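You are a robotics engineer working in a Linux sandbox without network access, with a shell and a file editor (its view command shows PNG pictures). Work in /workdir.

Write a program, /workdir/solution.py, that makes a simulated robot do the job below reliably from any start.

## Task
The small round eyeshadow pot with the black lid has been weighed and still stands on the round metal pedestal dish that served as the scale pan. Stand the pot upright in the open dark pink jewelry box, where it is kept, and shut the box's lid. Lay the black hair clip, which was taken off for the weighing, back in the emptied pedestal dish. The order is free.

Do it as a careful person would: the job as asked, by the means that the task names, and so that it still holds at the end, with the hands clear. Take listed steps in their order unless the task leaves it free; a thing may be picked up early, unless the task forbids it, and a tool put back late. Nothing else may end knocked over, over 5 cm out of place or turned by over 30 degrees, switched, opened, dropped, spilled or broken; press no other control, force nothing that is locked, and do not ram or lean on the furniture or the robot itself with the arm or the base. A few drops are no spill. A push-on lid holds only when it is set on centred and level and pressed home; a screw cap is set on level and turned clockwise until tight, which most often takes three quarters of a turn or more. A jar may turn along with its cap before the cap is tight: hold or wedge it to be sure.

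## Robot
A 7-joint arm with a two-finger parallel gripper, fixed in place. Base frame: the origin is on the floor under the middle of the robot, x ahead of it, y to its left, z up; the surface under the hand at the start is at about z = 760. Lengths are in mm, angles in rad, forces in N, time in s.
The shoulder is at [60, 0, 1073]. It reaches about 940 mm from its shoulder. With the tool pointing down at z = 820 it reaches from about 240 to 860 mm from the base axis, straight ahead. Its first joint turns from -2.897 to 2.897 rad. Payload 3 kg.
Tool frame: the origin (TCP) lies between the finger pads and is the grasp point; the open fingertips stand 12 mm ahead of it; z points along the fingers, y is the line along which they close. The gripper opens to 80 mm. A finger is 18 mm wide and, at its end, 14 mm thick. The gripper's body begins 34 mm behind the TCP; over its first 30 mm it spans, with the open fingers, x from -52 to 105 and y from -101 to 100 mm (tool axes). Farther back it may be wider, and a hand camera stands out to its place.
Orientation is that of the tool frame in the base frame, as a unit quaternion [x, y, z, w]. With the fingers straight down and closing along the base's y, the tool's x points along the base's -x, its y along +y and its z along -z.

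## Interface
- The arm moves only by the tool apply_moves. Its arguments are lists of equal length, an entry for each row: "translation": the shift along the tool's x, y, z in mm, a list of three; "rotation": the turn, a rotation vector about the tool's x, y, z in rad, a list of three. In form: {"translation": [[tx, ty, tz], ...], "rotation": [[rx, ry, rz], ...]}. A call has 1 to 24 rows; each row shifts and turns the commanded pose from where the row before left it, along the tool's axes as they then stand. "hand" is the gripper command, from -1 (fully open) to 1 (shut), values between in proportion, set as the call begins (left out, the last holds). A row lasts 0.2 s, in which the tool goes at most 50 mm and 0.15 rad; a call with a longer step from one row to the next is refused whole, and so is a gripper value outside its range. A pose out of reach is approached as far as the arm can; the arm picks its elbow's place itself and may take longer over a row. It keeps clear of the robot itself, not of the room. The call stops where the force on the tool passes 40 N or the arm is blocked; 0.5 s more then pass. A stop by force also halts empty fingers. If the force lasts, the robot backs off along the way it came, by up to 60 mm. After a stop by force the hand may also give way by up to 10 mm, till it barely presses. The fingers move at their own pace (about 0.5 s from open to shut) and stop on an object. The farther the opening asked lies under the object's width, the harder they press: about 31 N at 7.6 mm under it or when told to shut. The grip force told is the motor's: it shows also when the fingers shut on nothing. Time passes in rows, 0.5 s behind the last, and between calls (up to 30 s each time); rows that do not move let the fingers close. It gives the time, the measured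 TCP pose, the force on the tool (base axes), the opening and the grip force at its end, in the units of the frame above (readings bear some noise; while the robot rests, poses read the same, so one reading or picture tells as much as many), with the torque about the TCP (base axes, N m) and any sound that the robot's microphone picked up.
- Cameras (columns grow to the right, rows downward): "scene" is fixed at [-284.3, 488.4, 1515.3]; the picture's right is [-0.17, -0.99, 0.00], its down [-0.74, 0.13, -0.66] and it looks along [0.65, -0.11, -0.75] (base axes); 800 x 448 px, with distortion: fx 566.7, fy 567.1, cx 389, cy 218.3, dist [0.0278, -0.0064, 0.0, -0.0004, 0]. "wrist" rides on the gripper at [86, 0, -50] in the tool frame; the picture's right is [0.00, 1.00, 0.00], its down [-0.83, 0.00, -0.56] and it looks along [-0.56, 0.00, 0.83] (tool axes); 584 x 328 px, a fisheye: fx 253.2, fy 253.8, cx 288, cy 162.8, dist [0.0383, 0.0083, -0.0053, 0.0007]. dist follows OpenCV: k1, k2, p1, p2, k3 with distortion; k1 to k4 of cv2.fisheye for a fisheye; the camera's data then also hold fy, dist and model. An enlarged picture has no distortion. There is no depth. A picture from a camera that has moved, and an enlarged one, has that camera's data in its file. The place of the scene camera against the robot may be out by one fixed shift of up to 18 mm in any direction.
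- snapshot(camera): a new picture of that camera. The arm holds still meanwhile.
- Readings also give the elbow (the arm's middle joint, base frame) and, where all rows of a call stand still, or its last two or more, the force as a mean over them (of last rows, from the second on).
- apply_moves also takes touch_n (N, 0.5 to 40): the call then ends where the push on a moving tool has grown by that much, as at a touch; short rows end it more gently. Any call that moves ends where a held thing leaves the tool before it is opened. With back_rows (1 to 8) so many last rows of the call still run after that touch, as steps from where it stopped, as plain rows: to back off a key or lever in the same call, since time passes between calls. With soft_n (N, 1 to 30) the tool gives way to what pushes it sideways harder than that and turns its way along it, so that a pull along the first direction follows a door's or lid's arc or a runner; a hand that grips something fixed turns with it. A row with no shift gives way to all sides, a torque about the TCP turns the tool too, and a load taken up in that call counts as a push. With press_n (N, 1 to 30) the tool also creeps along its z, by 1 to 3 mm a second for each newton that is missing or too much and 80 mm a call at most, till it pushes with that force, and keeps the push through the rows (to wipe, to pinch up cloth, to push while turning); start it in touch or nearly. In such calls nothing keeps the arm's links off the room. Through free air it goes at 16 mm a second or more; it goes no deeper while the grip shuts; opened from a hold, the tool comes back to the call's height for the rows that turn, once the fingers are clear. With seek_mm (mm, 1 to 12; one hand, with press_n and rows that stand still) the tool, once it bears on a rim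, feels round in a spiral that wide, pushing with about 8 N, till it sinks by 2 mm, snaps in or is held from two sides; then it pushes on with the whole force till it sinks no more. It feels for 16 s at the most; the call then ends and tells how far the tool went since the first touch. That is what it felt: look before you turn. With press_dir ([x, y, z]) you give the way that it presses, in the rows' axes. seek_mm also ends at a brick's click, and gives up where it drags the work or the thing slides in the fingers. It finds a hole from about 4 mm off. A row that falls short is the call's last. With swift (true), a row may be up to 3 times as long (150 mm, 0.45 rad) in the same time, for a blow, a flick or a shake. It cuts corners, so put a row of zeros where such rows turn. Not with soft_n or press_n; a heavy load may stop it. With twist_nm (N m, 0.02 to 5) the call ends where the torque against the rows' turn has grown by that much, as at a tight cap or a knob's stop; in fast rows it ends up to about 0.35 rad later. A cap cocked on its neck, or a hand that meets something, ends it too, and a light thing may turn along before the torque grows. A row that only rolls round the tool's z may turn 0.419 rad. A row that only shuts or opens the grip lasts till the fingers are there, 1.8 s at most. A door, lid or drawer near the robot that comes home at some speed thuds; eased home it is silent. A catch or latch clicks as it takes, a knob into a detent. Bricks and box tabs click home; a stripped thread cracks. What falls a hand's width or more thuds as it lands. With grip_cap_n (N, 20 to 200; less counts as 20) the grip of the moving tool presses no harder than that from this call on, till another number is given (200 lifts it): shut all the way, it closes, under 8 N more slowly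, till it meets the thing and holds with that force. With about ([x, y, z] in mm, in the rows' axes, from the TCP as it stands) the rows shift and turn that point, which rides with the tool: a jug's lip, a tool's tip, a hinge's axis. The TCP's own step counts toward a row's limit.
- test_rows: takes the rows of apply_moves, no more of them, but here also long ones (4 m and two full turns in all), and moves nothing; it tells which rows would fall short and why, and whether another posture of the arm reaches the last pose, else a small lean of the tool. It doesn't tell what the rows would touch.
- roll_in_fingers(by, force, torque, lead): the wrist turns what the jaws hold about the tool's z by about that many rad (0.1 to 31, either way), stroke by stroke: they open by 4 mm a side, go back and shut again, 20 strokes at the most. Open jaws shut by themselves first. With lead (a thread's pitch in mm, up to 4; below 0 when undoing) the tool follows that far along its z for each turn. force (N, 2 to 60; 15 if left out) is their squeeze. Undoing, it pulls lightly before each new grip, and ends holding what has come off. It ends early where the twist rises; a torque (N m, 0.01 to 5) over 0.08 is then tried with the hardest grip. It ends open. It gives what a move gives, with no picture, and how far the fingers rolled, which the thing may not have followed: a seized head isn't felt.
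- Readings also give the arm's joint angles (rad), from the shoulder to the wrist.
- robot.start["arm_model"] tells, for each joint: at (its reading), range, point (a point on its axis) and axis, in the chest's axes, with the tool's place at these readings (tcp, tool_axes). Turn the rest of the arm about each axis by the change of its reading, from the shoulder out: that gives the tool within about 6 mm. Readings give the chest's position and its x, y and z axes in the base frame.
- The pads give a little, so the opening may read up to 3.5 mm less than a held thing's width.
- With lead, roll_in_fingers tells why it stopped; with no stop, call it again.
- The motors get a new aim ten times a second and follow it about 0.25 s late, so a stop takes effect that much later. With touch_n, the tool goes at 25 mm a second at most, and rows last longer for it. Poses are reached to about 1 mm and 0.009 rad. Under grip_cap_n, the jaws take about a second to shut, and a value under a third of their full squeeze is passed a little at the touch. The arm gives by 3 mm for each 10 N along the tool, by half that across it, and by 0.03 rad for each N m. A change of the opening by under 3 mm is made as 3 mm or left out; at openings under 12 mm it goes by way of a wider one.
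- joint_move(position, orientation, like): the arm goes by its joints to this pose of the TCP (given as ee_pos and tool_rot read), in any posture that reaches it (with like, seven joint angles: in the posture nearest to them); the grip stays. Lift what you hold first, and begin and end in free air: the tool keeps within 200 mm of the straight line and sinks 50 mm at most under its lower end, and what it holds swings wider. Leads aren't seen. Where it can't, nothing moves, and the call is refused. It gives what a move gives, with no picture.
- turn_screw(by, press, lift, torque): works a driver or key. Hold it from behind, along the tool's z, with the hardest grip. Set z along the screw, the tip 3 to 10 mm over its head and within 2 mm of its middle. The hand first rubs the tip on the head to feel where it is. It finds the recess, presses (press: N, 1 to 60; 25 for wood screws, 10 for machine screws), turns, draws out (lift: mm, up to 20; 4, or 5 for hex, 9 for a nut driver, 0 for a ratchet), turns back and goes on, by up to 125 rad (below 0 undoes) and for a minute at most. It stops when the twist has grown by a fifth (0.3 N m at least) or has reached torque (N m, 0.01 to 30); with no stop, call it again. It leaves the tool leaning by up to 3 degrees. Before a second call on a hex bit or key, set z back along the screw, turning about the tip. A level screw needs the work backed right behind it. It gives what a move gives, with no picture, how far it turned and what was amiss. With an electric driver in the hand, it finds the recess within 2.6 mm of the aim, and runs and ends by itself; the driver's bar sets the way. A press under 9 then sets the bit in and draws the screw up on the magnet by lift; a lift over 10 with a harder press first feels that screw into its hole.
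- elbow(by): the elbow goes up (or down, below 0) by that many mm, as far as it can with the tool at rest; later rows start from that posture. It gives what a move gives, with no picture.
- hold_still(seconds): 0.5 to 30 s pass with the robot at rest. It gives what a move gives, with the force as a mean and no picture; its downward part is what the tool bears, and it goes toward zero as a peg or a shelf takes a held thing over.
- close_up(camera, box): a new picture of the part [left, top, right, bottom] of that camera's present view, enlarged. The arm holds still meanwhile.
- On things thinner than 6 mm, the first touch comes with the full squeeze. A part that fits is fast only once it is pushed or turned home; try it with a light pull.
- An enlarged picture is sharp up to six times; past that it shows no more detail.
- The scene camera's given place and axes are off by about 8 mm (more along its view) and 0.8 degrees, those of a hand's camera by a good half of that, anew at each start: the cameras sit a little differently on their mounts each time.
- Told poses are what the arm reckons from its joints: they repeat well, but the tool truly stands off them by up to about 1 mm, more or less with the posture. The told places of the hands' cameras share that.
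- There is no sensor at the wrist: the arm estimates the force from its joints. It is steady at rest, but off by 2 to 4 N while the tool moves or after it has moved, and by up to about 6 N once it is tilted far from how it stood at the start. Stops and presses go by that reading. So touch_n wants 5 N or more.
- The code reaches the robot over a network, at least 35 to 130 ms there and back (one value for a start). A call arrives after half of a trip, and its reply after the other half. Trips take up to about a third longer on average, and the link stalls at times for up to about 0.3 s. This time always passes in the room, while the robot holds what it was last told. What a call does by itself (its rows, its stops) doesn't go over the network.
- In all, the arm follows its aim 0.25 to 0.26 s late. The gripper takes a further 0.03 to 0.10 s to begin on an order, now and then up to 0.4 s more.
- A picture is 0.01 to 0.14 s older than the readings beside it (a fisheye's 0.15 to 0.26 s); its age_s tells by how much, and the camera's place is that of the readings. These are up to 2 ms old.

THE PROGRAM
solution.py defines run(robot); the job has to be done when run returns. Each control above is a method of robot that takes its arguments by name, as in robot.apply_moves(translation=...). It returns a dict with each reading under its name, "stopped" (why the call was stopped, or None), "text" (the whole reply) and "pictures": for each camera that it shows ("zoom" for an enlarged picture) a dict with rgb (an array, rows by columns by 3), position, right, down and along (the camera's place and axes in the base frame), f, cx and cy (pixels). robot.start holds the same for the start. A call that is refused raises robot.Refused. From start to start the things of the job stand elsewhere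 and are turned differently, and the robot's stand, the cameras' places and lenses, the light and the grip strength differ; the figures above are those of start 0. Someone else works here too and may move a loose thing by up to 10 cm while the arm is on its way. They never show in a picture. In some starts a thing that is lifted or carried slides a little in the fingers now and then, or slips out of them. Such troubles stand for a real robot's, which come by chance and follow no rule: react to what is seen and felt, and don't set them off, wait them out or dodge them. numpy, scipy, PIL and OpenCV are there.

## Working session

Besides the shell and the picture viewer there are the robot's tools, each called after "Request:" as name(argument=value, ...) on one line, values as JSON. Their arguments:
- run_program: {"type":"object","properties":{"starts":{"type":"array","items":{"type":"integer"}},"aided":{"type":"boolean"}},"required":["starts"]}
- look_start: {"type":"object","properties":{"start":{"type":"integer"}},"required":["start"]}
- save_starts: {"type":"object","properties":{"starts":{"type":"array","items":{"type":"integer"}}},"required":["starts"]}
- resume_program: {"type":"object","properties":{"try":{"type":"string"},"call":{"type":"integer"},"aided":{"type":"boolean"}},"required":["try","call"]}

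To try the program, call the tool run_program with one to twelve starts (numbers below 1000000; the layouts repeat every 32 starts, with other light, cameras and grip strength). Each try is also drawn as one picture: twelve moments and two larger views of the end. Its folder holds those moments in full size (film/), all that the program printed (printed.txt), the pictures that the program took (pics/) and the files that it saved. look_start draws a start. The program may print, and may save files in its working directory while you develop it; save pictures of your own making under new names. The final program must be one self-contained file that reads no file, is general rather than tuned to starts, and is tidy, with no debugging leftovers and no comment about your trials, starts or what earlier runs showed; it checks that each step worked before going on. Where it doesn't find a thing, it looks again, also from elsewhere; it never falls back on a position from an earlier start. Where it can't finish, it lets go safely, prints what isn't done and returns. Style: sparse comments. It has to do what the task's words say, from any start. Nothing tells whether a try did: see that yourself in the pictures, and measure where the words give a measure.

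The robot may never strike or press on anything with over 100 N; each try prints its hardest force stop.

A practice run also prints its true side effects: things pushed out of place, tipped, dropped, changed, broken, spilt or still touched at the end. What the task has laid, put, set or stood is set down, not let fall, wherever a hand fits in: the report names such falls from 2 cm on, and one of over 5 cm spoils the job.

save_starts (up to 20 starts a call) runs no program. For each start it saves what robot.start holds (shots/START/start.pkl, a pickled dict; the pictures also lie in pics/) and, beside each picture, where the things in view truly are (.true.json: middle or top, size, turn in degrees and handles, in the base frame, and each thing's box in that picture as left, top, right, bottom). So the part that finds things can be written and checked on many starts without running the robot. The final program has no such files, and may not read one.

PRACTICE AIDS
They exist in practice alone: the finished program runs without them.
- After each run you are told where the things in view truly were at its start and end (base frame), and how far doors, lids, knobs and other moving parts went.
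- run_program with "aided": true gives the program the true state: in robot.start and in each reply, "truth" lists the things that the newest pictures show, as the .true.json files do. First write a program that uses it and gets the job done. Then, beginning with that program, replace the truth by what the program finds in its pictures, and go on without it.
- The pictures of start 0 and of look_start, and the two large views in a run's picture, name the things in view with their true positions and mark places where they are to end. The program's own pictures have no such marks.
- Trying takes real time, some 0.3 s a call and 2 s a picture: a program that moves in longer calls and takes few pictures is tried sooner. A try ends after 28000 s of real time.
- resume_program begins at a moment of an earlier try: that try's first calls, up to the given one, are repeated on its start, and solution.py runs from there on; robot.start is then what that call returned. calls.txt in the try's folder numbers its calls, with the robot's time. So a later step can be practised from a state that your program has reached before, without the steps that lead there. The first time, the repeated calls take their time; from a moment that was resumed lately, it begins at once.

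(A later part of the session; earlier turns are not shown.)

```bash
cd /workdir && cat dev/p2a_view.py dev/p2b_find.py
```

```text
# ---------------------------------------------------------------- pictures

class View:
    """A picture with its camera; mount corrects the camera's place (mm) and turn in its own axes."""

    def __init__(self, picture, hidden=NO_LOAD, mount=np.zeros(6)):
        self.picture, self.rgb = picture, np.asarray(picture['rgb'], np.float32)
        self.focal = np.array([picture['f'], picture.get('fy', picture['f'])])
        self.middle = np.array([picture['cx'], picture['cy']])
        self.size = np.array(self.rgb.shape[1::-1])
        self.fisheye = picture.get('model') == 'fisheye'
        self.dist = np.array(picture.get('dist', np.zeros(5)), float)
        self.remount(mount)
        clear = np.ones(self.rgb.shape[:2], np.uint8)
        for ball in hidden:
            away = length(ball[:3] - self.position)
            if (ball[:3] - self.position) @ self.axes[:, 2] > 0.4 * away:
                spot, edge = self.project([ball[:3], ball[:3] + (ball[3] + 4) * self.axes[:, 0]])
                cv2.circle(clear, spot.round().astype(int).tolist(), int(length(edge - spot)), 0, -1)
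        if self.fisheye:
            pixels = np.indices(clear.shape)[::-1].transpose(1, 2, 0)
            clear[length(pixels - (self.size - 1) / 2) > 0.48 * self.size[0]] = 0
        self.clear = clear

    def remount(self, mount):
        told = camera_axes(self.picture)
        self.position, self.axes = self.picture['position'] + told @ mount[:3], told @ rotation(mount[3:])
        return self

    def bend(self, radius):
        """From the tangent (or, for a fisheye, the angle) off the axis to the picture's radius."""
        terms = self.dist[:4] if self.fisheye else self.dist[[0, 1, 4]]
        return radius * np.polyval([*terms[::-1], 1], radius ** 2)

    def project(self, points):
        p = (np.asarray(points) - self.position) @ self.axes
        across = length(p[..., :2]) + 1e-9
        angle = np.minimum(np.arctan2(across, p[..., 2]), 1.5 if self.fisheye else 1.0)
        radius = self.bend(angle if self.fisheye else np.tan(angle))
        return self.middle + self.focal * p[..., :2] * (radius / across)[..., None]

    def rays(self, pixels):
        flat = (np.asarray(pixels, float) - self.middle) / self.focal
        radius = bent = length(flat) + 1e-9
        for _ in range(8):
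            radius = radius * bent / self.bend(radius)
        angle = radius if self.fisheye else np.arctan(radius)
        own = np.concatenate([flat * (np.sin(angle) / bent)[..., None], np.cos(angle)[..., None]], -1)
        return own @ self.axes.T

    def on_level(self, pixels, z):
        rays = self.rays(pixels)
        return self.position + rays * ((z - self.position[2]) / np.minimum(rays[..., 2], -1e-3))[..., None]

    def sample(self, points):
        """The log colours at a table of points, and which of these are in plain sight."""
        pixels = self.project(points).astype(np.float32)
        colours = cv2.remap(self.rgb, pixels, None, cv2.INTER_LINEAR, borderMode=cv2.BORDER_REPLICATE)
        return np.log(colours + 8), cv2.remap(self.clear, pixels, None, cv2.INTER_NEAREST) > 0


def level_grid(centre, half, cell):
    steps = np.arange(-round(half / cell), round(half / cell) + 1) * cell
    return centre + steps[None, :, None] * X + steps[:, None, None] * Y


def ray_gap(origin, rays, low, high):
    """How far rays pass outside a block (below zero: through it)."""
    half, offset = np.subtract(high, low) / 2, origin - np.add(high, low) / 2
    normals = np.cross(rays[:, None], np.eye(3))
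    normals /= length(normals)[..., None] + 1e-9
    gaps = (np.abs(normals @ offset) - np.abs(normals) @ half).max(1)
    return np.where(rays @ offset < 0, gaps, 200.0)


def box_gaps(box, origin, rays):
    """How far rays pass outside the body and the lid, whose rounded edges make them look smaller."""
    origin, rays, lid = box.local(origin), rays @ turned(Z, box.yaw), turned(Y, -box.lid)
    body, slab = np.array([*BOX_HALF, BOX_RIM]) - 1.5, np.array([LID_LENGTH, BOX_HALF[1], LID_THICK - 2])
    return (ray_gap(origin, rays, body * (-1, -1, 0), body),
            ray_gap((origin - HINGE) @ lid, rays @ lid, [1, -BOX_HALF[1], 1.5], slab))


# ---------------------------------------------------------------- finding the box

class PinkPatch:
    """The box's part of a picture, as rays through its outline and through the area round it."""

    def __init__(self, view, mask):
        self.view, self.middle = view, np.argwhere(mask)[:, ::-1].mean(0)
        contours = cv2.findContours(mask.astype(np.uint8), cv2.RETR_EXTERNAL, cv2.CHAIN_APPROX_NONE)[0]
        rim = np.vstack([contour[:, 0] for contour in contours])
        rim = rim[cv2.erode(view.clear, np.ones((7, 7)), borderValue=0)[rim[:, 1], rim[:, 0]] > 0]
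        self.rim = view.rays(rim[::1 + len(rim) // 300])
        around = (ndimage.distance_transform_edt(~mask) < 0.5 * np.sqrt(mask.sum())) & (view.clear > 0)
        rows, columns = np.random.default_rng(0).permutation(np.argwhere(around))[:4000].T
        self.area, self.pink = view.rays(np.column_stack([columns, rows])), mask[rows, columns]
        self.bluish = np.log(view.rgb[rows, columns] + 8) @ [-1, 0, 1]

    def fit(self, box, scales, stiffness):
        origin, first = self.view.position, np.array([*box.foot[:2], 100 * box.yaw, 100 * box.lid])
        blur = 0.3 * length(box.foot + BOX_RIM * Z - origin) / self.view.focal[0]

        def make(x):
            return Box(on_table(x), x[2] / 100, np.clip(x[3] / 100, 0, LID_OPEN))

        def misses(x, scale):
            gaps = (np.minimum(*box_gaps(make(x), origin, self.rim)) + blur) / scale
            return np.r_[gaps / np.sqrt(1 + gaps ** 2), stiffness * (x - first), x[3] - 100 * make(x).lid]

        x = first
        for scale in scales:
            x = optimize.least_squares(misses, x, args=(scale,), x_scale=10.0, ftol=1e-3, max_nfev=25).x
        return make(x)

    def match(self, box):
        """How well the box covers the pink (up to 1), with its lid on the bluer part."""
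        body, lid = box_gaps(box, self.view.position, self.area)
        inside = np.minimum(body, lid) < 0
        wrong = (self.pink & ~inside).sum() + 0.5 * (inside & ~self.pink).sum()
        lid_only, body_only = self.pink & (lid < 0) & (body > 0), self.pink & (body < 0) & (lid > 0)
        swapped = (min(lid_only.sum(), body_only.sum()) > 20
                   and self.bluish[lid_only].mean() < self.bluish[body_only].mean())
        return 1 - wrong / max(self.pink.sum(), 1) - 0.1 * swapped

    def centred(self, yaw, lid):
        box = Box(on_table(self.view.on_level(self.middle, TABLE + BOX_RIM)), yaw, lid)
        drop = TABLE + BOX_RIM - self.view.position[2]
        for _ in range(3):
            inside = np.minimum(*box_gaps(box, self.view.position, self.area)) < 0
            if inside.any():
                seen, told = (self.area[part].mean(0) for part in (self.pink, inside))
                box.foot = on_table(box.foot + drop * (seen / min(seen[2], -0.1) - told / min(told[2], -0.1)))
        return box

    def search(self, yaws, lids):
        tries = sorted((self.centred(yaw, lid) for yaw, lid in product(yaws, lids)), key=self.match)
        return max((self.fit(box, (15, 4, 2), 0.004) for box in tries[-6:]), key=self.match)


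def pink_patch(view, near=None):
    """Near a known place even faintly pink faces count; elsewhere they would take in the walls."""
    pinkness = np.log(cv2.GaussianBlur(view.rgb, (0, 0), 0.8) + 8) @ [1, -1.9, 0.9]
    mask = (pinkness > (0.62 if near is None else 0.33)) & (view.clear > 0)
    if near is not None:
        rays = view.rays(np.argwhere(mask)[:, ::-1])
        mask[mask.copy()] = length(np.cross(rays, near + BOX_RIM * Z - view.position)) < 270
    mask = cv2.morphologyEx(mask.astype(np.uint8), cv2.MORPH_OPEN, np.ones((3, 3)))
    labels, count = ndimage.label(cv2.dilate(mask, np.ones((11, 11))))
    sizes = ndimage.sum(mask * np.clip(pinkness - 0.5, 0, 0.5), labels, range(count + 1))
    if sizes.max() < 300:
        return None
    patch = PinkPatch(view, ndimage.binary_fill_holes((labels == sizes.argmax()) & (mask > 0)))
    return patch if len(patch.rim) > 40 else None


# ---------------------------------------------------------------- finding round things

def trace_ring(view, centre, size, reaches):
    """Fits a level circle to the dark-to-light steps near it; returns its centre and its points."""
    spokes, radius = circle(1.0, 72), size
    sigma = max(0.4, 0.7 * length(centre - view.position) / view.focal[0]) / 0.2
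    for reach in reaches:
        radii = radius + np.arange(-reach - 2, reach + 2.01, 0.2)
        points = centre + spokes[:, None] * radii[:, None]
        colours, clear = view.sample(points)
        light = np.exp(colours[..., :2]).mean(-1)
        steps = ndimage.gaussian_filter1d(light / light.mean(1, keepdims=True), sigma, order=1, mode='nearest')
        steps *= 2.5 * sigma * (np.abs(radii - radius) <= reach)
        edge = points[range(72), steps.argmax(1)][clear.all(1) & (steps.max(1) > 0.2)]
        if len(edge) < 12:
            return centre, edge
        fit = optimize.least_squares(lambda x: np.r_[length(edge[:, :2] - x[:2]) - x[2], [x[2] - size] * 3],
                                     [*centre[:2], radius], loss='soft_l1', f_scale=reach / 8)
        centre, radius = np.array([*fit.x[:2], centre[2]]), fit.x[2]
    return centre, edge[np.abs(fit.fun[:-3]) < 0.4 * reaches[-1]]


def outline_mean(value, offsets, normals):
    """For each cell, the mean of value(normal) over an outline round it; offsets are in cells."""
    total = 0
    for offset, normal in zip(offsets, normals):
        votes = value(normal).astype(np.float32)
        total = total + cv2.warpAffine(votes, np.column_stack([np.eye(2), -offset[:2]]), votes.shape[::-1])
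    return total / len(offsets)


def ring_mean(value, radius, cell, count=48):
    return outline_mean(value, circle(radius / cell, count), circle(1.0, count))


def slopes(colours, clear):
    clear = ndimage.binary_erosion(clear, iterations=2)[..., None]
    return [2.5 * clear * ndimage.gaussian_filter(colours, (1, 1, 0), order=order) for order in ((0, 1, 0), (1, 0, 0))]


def dish_votes(view, points, cell):
    """For each point of a level grid, how much of a dark dish's rim is seen round it."""
    colours, clear = view.sample(points)
    dx, dy = (slope[..., :2].mean(-1) for slope in slopes(colours, clear))
    size = np.hypot(dx, dy) + 1e-6
    votes = ring_mean(lambda out: np.minimum(size / 0.35, 1)
                      * np.clip(((dx * out[0] + dy * out[1]) / size - 0.85) / 0.1, 0, 1), DISH_RADIUS, cell)
    inner, outer = (ring_mean(lambda _: colours[..., 1], radius, cell, 16) for radius in (30, DISH_RADIUS + 15))
    return votes * np.clip((outer - inner + 0.2) / 0.6, 0, 1) * clear


def dish_places(views):
    """The likeliest places of the dish; the views may disagree by a few centimetres."""
    points = level_grid((TABLE + DISH_RIM) * Z, FAR + 100, 4.0)
    maps = [dish_votes(view, points, 4.0) * in_reach(points) for view in views]
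    wide = [ndimage.maximum_filter(votes, 21) for votes in maps]
    total = np.max([votes * (1.1 + sum(wide) - own) for votes, own in zip(maps, wide)], 0)
    for _ in range(2):
        if total.max() > 0.55:
            place = points.reshape(-1, 3)[total.argmax()]
            total[length(points - place) < 90] = 0
            yield on_table(place)


def dish_rim(view, near, half):
    """The dish's foot and the points seen of its rim, or None."""
    points = level_grid(near + DISH_RIM * Z, half + DISH_RADIUS + 20, 2.0)
    votes = dish_votes(view, points, 2.0)
    centre, edge = trace_ring(view, points.reshape(-1, 3)[votes.argmax()], DISH_RADIUS, (5, 2.5))
    return (on_table(centre), edge) if votes.max() > 0.45 and len(edge) > 30 else None


def calibrate(rims, foot):
    """The hand camera's mount and the dish's foot, from the rim's pixels in several views."""
    def misses(x):
        rings = [length(view.remount(x[:6]).on_level(pixels, TABLE + DISH_RIM)[:, :2] - x[6:8]) - x[8]
                 for view, pixels in rims]
        return np.concatenate([x[:3] / 3, x[3:6] / 0.005, (x[8:] - DISH_RADIUS) / 0.4, 0.6 * np.concatenate(rings)])

    fit = optimize.least_squares(misses, [*np.zeros(6), *foot[:2], DISH_RADIUS],
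                                 x_scale=[1, 1, 1, 0.004, 0.004, 0.004, 1, 1, 1])
    if np.std(fit.fun[7:]) > 0.6:
        raise Trouble('the views of the dish do not agree')
    return fit.x[:6], on_table(fit.x[6:])


def pot_edges(pot, eye):
    """Points on the pot's edges as they appear on the level of its middle, and their normals."""
    if pot.flat:
        normals = circle(1.0, 48)
        points = pot.centre + POT_HEIGHT / 2 * Z + 21.6 * normals
        ways = np.cross(Z, normals)
    else:
        sight, spokes = eye - pot.centre, circle(1.0, 28) @ np.array([Z, np.cross(pot.up, Z), pot.up])
        side = np.cross(pot.up, sight) / length(np.cross(pot.up, sight))
        points = [pot.centre + step * pot.up + sign * 21.5 * side for step in (-9, -3, 4, 9) for sign in (-1, 1)]
        ways = [pot.up] * len(points)
        for step, radius in ((12.3, 22.0), (1.5, 22.0), (-12.3, 20.8)):
            seen = spokes[(spokes @ sight > 30) | (step * (sight @ pot.up) > 400)]
            points += [*(pot.centre + step * pot.up + radius * seen)]
            ways += [*np.cross(pot.up, seen)]
    here, beside = (eye + rays * ((pot.centre - eye)[2] / rays[:, 2:])
                    for rays in (np.array(points) - eye, np.add(points, ways) - eye))
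    normals = np.cross(Z, beside - here)
    return here, normals / length(normals)[:, None]


def match_pot(view, pots, half, cell):
    """The best of these attitudes and its best place within half of their middle, with a score up to 1."""
    points = level_grid(pots[0].centre, half + 36, cell)
    colours, clear = view.sample(points)
    dx, dy = slopes(colours, clear)
    broad = np.hypot(*map(length, slopes(ndimage.gaussian_filter(colours, (2.5, 2.5, 0)), clear)))
    xx, xy, yy = (np.einsum('ijk,ijk->ij', a, b) for a, b in ((dx, dx), (dx, dy), (dy, dy)))
    size = xx + yy + 1e-9
    weight = np.clip((np.sqrt(size) - 1.1 * broad) / 0.025 - 0.2, 0, 1)
    near = np.abs(points - pots[0].centre).max(-1) <= half

    def across(normal):
        share = (normal[0] ** 2 * xx + 2 * normal[0] * normal[1] * xy + normal[1] ** 2 * yy) / size
        return weight * np.clip((share - 0.65) / 0.25, -0.4, 1)

    matches = []
    for pot in pots:
        edge, normals = pot_edges(pot, view.position)
        votes = outline_mean(across, (edge - pot.centre) / cell, normals) * near
        matches.append((votes.max(), Pot(points.reshape(-1, 3)[votes.argmax()], pot.up)))
    return max(matches, key=lambda pair: pair[0])


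def redness(view, points):
    return np.median(view.sample(points[None])[0] @ [1, -1, 0])


def standing_pot(view, floor, half):
    return match_pot(view, [Pot(floor + POT_HEIGHT / 2 * Z, Z)], half, 0.8)


def lying_pot(view, floor, half):
    yaws = np.radians(np.arange(0, 360, 15))
    _, pot = match_pot(view, [Pot(floor + POT_RADIUS * Z, up) for up in heading(yaws)], half, 1.6)
    halves = [pot.centre + step * pot.up + circle(POT_RADIUS, 24)[[0, 1, 2, -1, -2]]
              @ np.array([Z, np.cross(pot.up, Z), pot.up]) for step in (-6, 7)]
    redder = redness(view, halves[0]) - redness(view, halves[1])
    ups = np.sign(redder) * pot.up @ turned(Z, np.radians(np.arange(-12, 13, 3)))
    score, pot = match_pot(view, [Pot(pot.centre, up) for up in ups], 4, 0.8)
    return score, abs(redder), pot


# ---------------------------------------------------------------- finding dark things

@dataclass
class Blob:
    centre: np.ndarray
    yaw: float
    long: float
    wide: float
    fill: float
    contrast: float


def dark_blobs(view, centre, half, cell, span):
    """Patches on a level plane that are darker than all round them and narrower than span."""
    def disc(width):
        return cv2.getStructuringElement(cv2.MORPH_ELLIPSE, (int(width / cell) | 1,) * 2)

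    points = level_grid(centre, half, cell)
    colours, clear = view.sample(points)
    darkness = cv2.morphologyEx(cv2.GaussianBlur(colours[..., :2].mean(-1), (0, 0), 0.6), cv2.MORPH_BLACKHAT, disc(span))
    clear = ndimage.binary_erosion(clear, iterations=2)
    for level in (0.3, 0.45, 0.6, 0.8, 1.0, 1.3):
        mask = cv2.morphologyEx((darkness > level).astype(np.uint8), cv2.MORPH_CLOSE, disc(5))
        mask = cv2.morphologyEx(ndimage.binary_fill_holes(mask).astype(np.uint8), cv2.MORPH_OPEN, disc(4))
        for contour in cv2.findContours(mask, cv2.RETR_EXTERNAL, cv2.CHAIN_APPROX_NONE)[0]:
            columns, rows = contour[:, 0].T
            (u, v), sides, angle = cv2.minAreaRect(contour)
            wide, long = cell * (np.sort(sides) + 0.5)
            if 30 < long < 90 and clear[rows, columns].all():
                inside = cv2.drawContours(np.zeros_like(mask), [contour], 0, 1, -1) > 0
                yield Blob(points[0, 0] + cell * (u * X + v * Y), np.radians(angle + 90 * (sides[0] < sides[1])),
                           long, wide, cv2.contourArea(contour) / max(np.prod(sides), 1), np.median(darkness[inside]))


def clip_sightings(view, floor, half, cell):
    """Clip-shaped dark patches on the surface through this point, as (misfit, clip) pairs."""
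    for blob in dark_blobs(view, floor + CLIP_HEIGHT / 2 * Z, half, cell, 30):
        ray = blob.centre - view.position
        slant = np.abs(ray @ turned(Z, blob.yaw) / ray[2]) * CLIP_HEIGHT * 0.7
        blur = cell + ray @ ray / abs(ray[2]) / view.focal[0]
        misfit = (abs(blob.long - CLIP_LENGTH - slant[0]) / (4 + blur)
                  + abs(blob.wide - CLIP_WIDTH - slant[1]) / (3 + blur)
                  + max(0.8 - blob.fill, 0) / 0.15 + max(0.9 - blob.contrast, 0) / 0.4)
        if misfit < 2.0 and in_reach(blob.centre):
            yield misfit, Clip(blob.centre, blob.yaw)


def likeliest(sightings):
    """The things sighted, best first and each place once."""
    things = []
    for _, thing in sorted(sightings, key=lambda pair: pair[0]):
        if all(length(thing.centre - other.centre) > 45 for other in things):
            things.append(thing)
    return things


class Eyes:
    def __init__(self, robot, arm):
        self.robot, self.arm, self.mount = robot, arm, np.zeros(6)
        self.lens = View(robot.start['pictures']['wrist'])

    def hand_view(self, picture):
        balls = np.vstack([PALM[PALM[:, 0] < 40], finger_balls(self.arm.gap), self.arm.load])
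        balls[:, :3] = self.arm.position + balls[:, :3] @ self.arm.axes.T
        return View(picture, balls, self.mount)

    def scene(self):
        return View(self.robot.snapshot(camera='scene')['pictures']['scene'])

    def wide(self):
        return self.hand_view(self.robot.snapshot(camera='wrist')['pictures']['wrist'])

    def close(self, centre, radius):
        """An enlarged picture of this level circle."""
        arm = self.arm
        own = ((centre + circle(radius, 12) - arm.position) @ arm.axes - arm.lens) @ arm.lens_axes
        pixels = self.lens.project(self.lens.position + own @ self.lens.axes.T)
        low, high = np.maximum(pixels.min(0), 0), np.minimum(pixels.max(0), self.lens.size)
        if (high - low).min() < 24:
            return self.wide()
        reply = self.robot.close_up(camera='wrist', box=[int(edge) for edge in (*low, *high)])
        return self.hand_view(reply['pictures']['zoom'])
```

```bash
cd /workdir && cat dev/spy.py dev/x_flip.py dev/data.py dev/showv.py dev/t_pot2.py dev/summ.py; ls runs; cat dev/sim.py
```

```text
# ======== development hooks
import pickle, time
class Spy:
    def __init__(s, robot):
        s._r = robot; s.start = robot.start; s.Refused = robot.Refused; s.T = {}; s.n = 0; s.t = 0; s.see(robot.start)
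    def see(s, r):
        s.t = r.get('t', s.t)
        for t in r.get('truth', []):
            o = s.T.get(t['name'])
            if t['name'] == 'hair clip':
                arm = [x for x in r['truth'] if x['name'] == 'black hair clip arm']
                ref = arm[0] if arm else o
                if ref is None or length(np.subtract(t['centre'], ref['centre'])) > (30 if arm else 110): continue
            s.T[t['name']] = t
        for l in r['text'].split('\n'):
            if l.startswith(('heard', 'out of')) or (l.startswith('stopped') and 'touch' not in l): LOG(f'call {s.n}', l[:110])
    def __getattr__(s, k):
        def f(**a):
            r = getattr(s._r, k)(**a); s.n += 1; s.see(r); return r
        return f
def LOG(*a):
    with open('log.txt', 'a') as f: print(*a, file=f)
def traced(cls, name, show):
    old = getattr(cls, name)
    def new(self, *a, **k):
        try: r = old(self, *a, **k)
        except Trouble as e:
            LOG(f'[{SPY.n} t{SPY.t:.0f}] {name} TROUBLE {e}'); raise
        with np.printoptions(precision=1, suppress=True, linewidth=200): LOG(f'[{SPY.n} t{SPY.t:.0f}] {name}', show(self, r))
        return r
    new.__name__ = name; setattr(cls, name, new)
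def boxs(j, r): b = j.room.box; return b and f'{r} {b.foot[:2]} {np.degrees(b.yaw):.1f} lid {np.degrees(b.lid):.0f}'
for n in ('box_from', 'check_box'): traced(Job, n, boxs)
traced(Job, 'see_dish', lambda j, r: f'{j.room.dish[:2]} {len(r[1])}')
traced(Job, 'survey', lambda j, r: f'{j.room.dish[:2]} {j.eyes.mount[:3]} {np.degrees(j.eyes.mount[3:])}')
for n in ('see_pot', 'find_pot'): traced(Job, n, lambda j, r: j.pot)
traced(Job, 'see_clip', lambda j, r: f'{j.clip.centre} {np.degrees(j.clip.yaw):.0f}')
traced(Job, 'lower', lambda j, r: f'short {r:.1f} at {j.arm.position} {np.degrees(j.arm.pose[3:])} gap {j.arm.gap} f {j.arm.reply["ft_force"]}')
traced(Job, 'grasp', lambda j, r: j.arm.gap)
for n in ('stow_pot', 'shut_lid', 'lay_clip'): traced(Job, n, lambda j, r: r)
_hv = Eyes.hand_view
def hand_view(self, picture):
    pickle.dump(dict(pics=[picture], T=dict(SPY.T), pos=self.arm.position, axes=self.arm.axes, gap=self.arm.gap, load=self.arm.load, mount=self.mount), open(f'w{SPY.n:03d}.pkl', 'wb'))
    return _hv(self, picture)
Eyes.hand_view = hand_view
_run = run
def run(robot):
    global SPY
    SPY = Spy(robot); t = time.process_time(); _run(SPY); LOG('cpu', time.process_time() - t, 'calls', SPY.n)
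def true_pot(j):
    j.eyes.wide(); T = SPY.T; p = T['eyeshadow pot']; c = np.array(p['centre'], float); l = np.array(T['eyeshadow pot lid']['centre'], float)
    up = (l - c) / length(l - c)
    if p['tilt'] < 20: up = Z
    elif p['tilt'] > 160: up = -Z
    else: up[2] = 0; up /= length(up)
    LOG('TRUE', p, T['eyeshadow pot lid']['centre']); return Pot(c + 2 * up, up)
def photos(j, c):
    a = j.arm.model.bearing(c)
    for yaw, h in ((-1.2, 275), (0.3, 190), (1.6, 190)):
        j.look_at(c, c + circle(30, 6) + 10 * Z, max(h, c[2] - TABLE + h - 60), a + yaw); j.eyes.close(c, 55)
    LOG('photos', SPY.n)
def put(j, spot, drop=0):
    t = pot_righting(j.arm, j.room, j.held, spot + drop * Z); s = t.strokes[j.arm.approach(j.room, t)]
    j.lower(s, 1); j.release(POT_GAP, s)
def run(robot):
    global SPY
    SPY = Spy(robot); j = Job(SPY); j.survey(); j.find_pot(); j.take_pot()
    spot = np.array([600., 230, 760]); j.see_pot = lambda: None
    put(j, spot); photos(j, spot); p = true_pot(j)
    j.pot = Pot(p.centre, -Z); j.take_pot(); put(j, spot); photos(j, spot); p = true_pot(j)
    j.pot = Pot(p.centre, -p.up); j.take_pot(); put(j, spot); photos(j, spot); p = true_pot(j)
    j.pot = Pot(p.centre, Z); j.take_pot(); d = j.room.dish + DISH_FLOOR * Z; put(j, d + [8, 5, 0]); photos(j, d); p = true_pot(j)
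    j.pot = Pot(p.centre, -Z); j.take_pot(); put(j, d, 3); photos(j, d); p = true_pot(j)
import sys,glob,pickle,time,os; sys.path.insert(0,'/workdir/dev')
os.environ['OMP_NUM_THREADS']='1'
exec(''.join(open('/workdir/dev/'+f).read() for f in ('p0_head.py','p1_motion.py','aid.py','p2a_view.py')))
for f in ('p2b_find.py',):
    if os.path.exists('/workdir/dev/'+f): exec(open('/workdir/dev/'+f).read())
from summ import truth
def hidden(pos,axes,gap,load=NO_LOAD):
    b=np.vstack([PALM[PALM[:,2]>-60][:,:],finger_balls(gap),load]); b=b[b[:,0]<40]
    return np.column_stack([pos+b[:,:3]@axes.T,b[:,3]])
def starts(ns):
    for n in ns:
        s=pickle.load(open(f'/workdir/shots/{n}/start.pkl','rb')); T=truth(n)
        h=hidden(np.array(s['ee_pos']),Rotation.from_quat(s['tool_rot']).as_matrix(),80)
        yield n,View(s['pictures']['scene']),View(s['pictures']['wrist'],h),T,s
def shots(pat):
    for f in sorted(glob.glob('/workdir/runs/'+pat)):
        d=pickle.load(open(f,'rb')); h=hidden(d['pos'],d['axes'],d['gap'],d['load'])
        yield f.split('start')[-1][:-4],[View(p,h) for p in d['pics']],d['T'],d
def box_of(T):
    if 'jewelry box' in T:
        y=np.radians(T['jewelry box']['yaw']-90); c=np.array(T['jewelry box']['centre'])-3*heading(y); c[2]=TABLE
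        return Box(c,y,np.radians(T['jewelry box lid']['now']))
    return true_box(T)
def sheet(ims,cols,out='/workdir/dev/g.png',h=None):
    ims=[np.clip(i,0,255).astype(np.uint8) for i in ims]; ims=[i if i.ndim==3 else np.dstack([i]*3) for i in ims]
    if h: ims=[cv2.resize(i,(int(i.shape[1]*h/i.shape[0]),h),interpolation=cv2.INTER_AREA) for i in ims]
    rows=[np.hstack(ims[i:i+cols]) for i in range(0,len(ims),cols)]; W=max(r.shape[1] for r in rows)
    cv2.imwrite(out,np.vstack([np.pad(r,((0,0),(0,W-r.shape[1]),(0,0))) for r in rows])[...,::-1])
def wshots(pat):
    for f in sorted(glob.glob('/workdir/runs/'+pat)):
        d=pickle.load(open(f,'rb')); h=hidden(d['pos'],d['axes'],d['gap'],d['load'])
        yield f.split('start')[-1][:-4],View(d['pics'][0],h,d['mount']),d['T'],d
import sys,pickle,glob,cv2,numpy as np
# showv.py out cols which files
out,cols,which=sys.argv[1],int(sys.argv[2]),int(sys.argv[3])
ims=[]
for f in sys.argv[4:]:
    d=pickle.load(open(f,'rb')); p=d['pics'][min(which,len(d['pics'])-1)]
    im=np.ascontiguousarray(p['rgb'][...,::-1]); h=300 if which==0 else 320
    im=cv2.resize(im,(int(im.shape[1]*h/im.shape[0]),h),interpolation=cv2.INTER_AREA)
    cv2.putText(im,f.split('start')[-1][:-4],(4,14),0,.45,(255,255,255),1); ims.append(im)
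rows=[np.hstack(ims[i:i+cols]) for i in range(0,len(ims),cols)]
W=max(r.shape[1] for r in rows)
cv2.imwrite(out,np.vstack([np.pad(r,((0,0),(0,W-r.shape[1]),(0,0))) for r in rows]))
from data import *
np.set_printoptions(suppress=True,linewidth=160,precision=2); M=pickle.load(open('mounts.pkl','rb'))
def rep(n,v,fl,half=30,t=None):
    sc,ps=standing_pot(v,fl,half); s2,rr,p2=lying_pot(v,fl,half)
    return f'{n} up {sc:.2f} | ly {s2:.2f} {rr:.2f}'+(f' {(p2.centre-t).round()} {p2.up}' if t is not None else '')
for k,fl in ((37,[600,229,760]),(56,[599,226,760]),(75,[608,229,760]),(93,[581,45,834]),(111,[595,52,834])):
    print(' || '.join(rep(n[2:],v,np.array(fl,float)+[7,-9,0],t=np.array([601,225,782.5]) if k==56 else None) for d in (4,2,0) for n,v,T,_ in wshots(f'017*/w{k-d:03d}.pkl')))
for r in M:
    o=[]
    for n,vs,T,d in list(shots(r+'/v*_pot.pkl'))[:3]:
        t=np.array(T['eyeshadow pot']['centre']); t[2]=834 if t[2]>830 else 765; o.append(rep('',vs[-1].remount(M[r]),t+[6,-9,0]))
    for n,vs,T,d in list(shots(r+'/v*_dish.pkl'))[3:4]:
        o.append(rep('EMPTY',vs[-1].remount(M[r]),np.array([*T['clip stand']['top'][:2],834.])).replace(' red',''))
    for n,vs,T,d in list(shots(r+'/v04_box.pkl')):
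        o.append(rep('BOX',vs[-1].remount(M[r]),box_of(T).foot+5*Z).replace(' red',''))
    print(r[9:],' ||'.join(o).replace(' up','').replace(' dn','').replace(' ly',''))
import json,pickle,numpy as np
def truth(s):
    T={}
    for c in('scene','wrist'):
        for t in json.load(open(f'/workdir/shots/{s}/pics/000_{c}.true.json'))['things']: T.setdefault(t['name'],t)
    return T
if __name__=='__main__':
  for s in range(32):
    T=truth(s)
    p=np.array(T['eyeshadow pot']['centre'][:2]); c=T['hair clip']; l=T['jewelry box lid']
    ax=np.array(l['axis'][:2]); pv=np.array(l['pivot'][:2]); h=np.array(l['handles'][0][:2])
    f=(pv-h)/np.linalg.norm(pv-h); b=pv+f*67
    rad=b/np.linalg.norm(b)
    cc=np.array(c['centre'][:2])
    loc=lambda q:np.round([(q-b)@f,(q-b)@np.array([-f[1],f[0]])]).astype(int)
    print(s,'pot',p.astype(int),'r',int(np.linalg.norm(p)),'box',b.round().astype(int),'r',int(np.linalg.norm(b)),'front-rad',int(np.degrees(np.arctan2(rad[0]*f[1]-rad[1]*f[0],rad@f))),'clip',cc.astype(int),'r',int(np.linalg.norm(cc)),'dish@box',loc(p),'clip@box',loc(cc),'clip-dish',int(np.linalg.norm(cc-p)),l['now'],c['size'],c['foot_top_z'], [n for n in T if n not in('eyeshadow pot','case','jewelry box lid','hair clip','clip stand','eyeshadow pot lid','pedestal dish','black hair clip arm','jewelry box','mirror head')])
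003_start0
004_start0
005_start7
006_start25
007_start25
007_start8
008_start9
009_start9
010_start13
010_start25
010_start26
011_start13
011_start25
012_start15
012_start29
012_start4
013_start9
014_start12
014_start15
014_start18
014_start20
014_start27
014_start29
014_start3
014_start4
016_start9
017_start9
import sys,time,pickle,io,contextlib,os; sys.path.insert(0,'dev')
os.environ['OMP_NUM_THREADS']='1'
exec(open('dev/p0_head.py').read()+open('dev/p1_motion.py').read()+open('dev/aid.py').read()+open('dev/p3_task.py').read())
from summ import truth
class Fake:
    def __init__(s,n):
        s.start=pickle.load(open(f'shots/{n%32}/start.pkl','rb')); T=truth(n%32); s.k=Kinematics(s.start)
        s.q=np.array(s.start['joint angles']); s.p=np.array(s.start['ee_pos']); s.R=Rotation.from_quat(s.start['tool_rot']).as_matrix(); s.gap=80.
        s.box=true_box(T); s.dish=np.array([*T['eyeshadow pot']['centre'][:2],760.]); c=T['hair clip']; s.clip=Clip(np.array(c['centre'])-.5*Z,np.radians(c['yaw']))
        if n>=32:
            g=np.random.default_rng(n); s.box.yaw=g.uniform(-3.14,3.14); s.clip.yaw=g.uniform(-3.14,3.14)
            for _ in range(1000):
                c=s.clip.centre+np.r_[g.uniform(-90,90,2),0]
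                if length((c-s.dish)[:2])>105 and s.box.body_distance(c)>50 and length(c[:2])>400: s.clip.centre=c; break
        s.pot=Pot(s.dish+86.5*Z,Z); s.log=[]; s.t=0; s.minf=99
    def apply_moves(s,translation,rotation,hand=None,**k):
        P=[]; txt=''
        for t,w in zip(translation,rotation):
            assert length(np.array(t))<=50 and length(np.array(w))<=.15,(t,w)
            s.p=s.p+s.R@t; s.R=s.R@Rotation.from_rotvec(w).as_matrix(); P.append(make_pose(s.p,s.R))
        tr,ok=s.k.follow(s.q,np.array(P)[None]); s.q=tr[0,-1]; s.t+=.2*len(P)+.5
        if not ok[0]: s.log.append('UNABLE%.2f'%tr[0,:,3].min())
        s.minf=min(s.minf,s.k.clearance(Room(s.box,s.dish),tr[0]).min())
        if hand is not None:
            s.gap=40*(1-hand)
            if hand==1 and length(s.p-s.pot.centre)<20: s.gap=44.
            if hand==1 and length(s.p-s.clip.centre)<20: s.gap=10.
            if s.gap==55: s.pot=Pot(s.p*[1,1,0]+777.5*Z,Z); s.log.append('z%.0f'%(s.p[2]-760))
            if s.gap==26: s.clip=Clip(s.dish+77.5*Z,0)
        if k.get('touch_n')==15: s.box=replace(s.box,lid=.04); s.log.append('lean%.0f'%np.degrees(length(P[-1][4:])))
        if s.gap==0 and s.p[2]<880 and s.box.lid<.1: txt='heard: click'; s.box=replace(s.box,lid=0.)
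        return {'stopped':None,'text':txt,'joint angles':s.q,'finger_gap':s.gap,'ee_pos':s.p,'tool_rot':Rotation.from_matrix(s.R).as_quat(),'ft_force':[0,0,0]}
class Eyes:
    def __init__(s,r,a): s.r=r
    def note(s,w): pass
    def coarse(s): return s.r.box,s.r.dish
    def box(s,n): return s.r.box
    def dish(s,n): return s.r.dish
    def pot(s,n): return s.r.pot
    def clip(s,n): return s.r.clip
def one(n):
    r=Fake(n); t=time.time(); o=io.StringIO()
    with contextlib.redirect_stdout(o): run(r)
    L=o.getvalue().split('\n')
    return f"{n} {' '.join(r.log[:6])} fa{r.minf:.0f} {[l for l in L if l.startswith('clip')][:1]} {set(l for l in L if 'TROUBLE' in l) or ''} {time.time()-t:.0f}s"
if __name__=='__main__':
    from multiprocessing import Pool
    with Pool(2) as p:
        for l in p.imap(one,eval(sys.argv[1])): print(l,flush=True)
```

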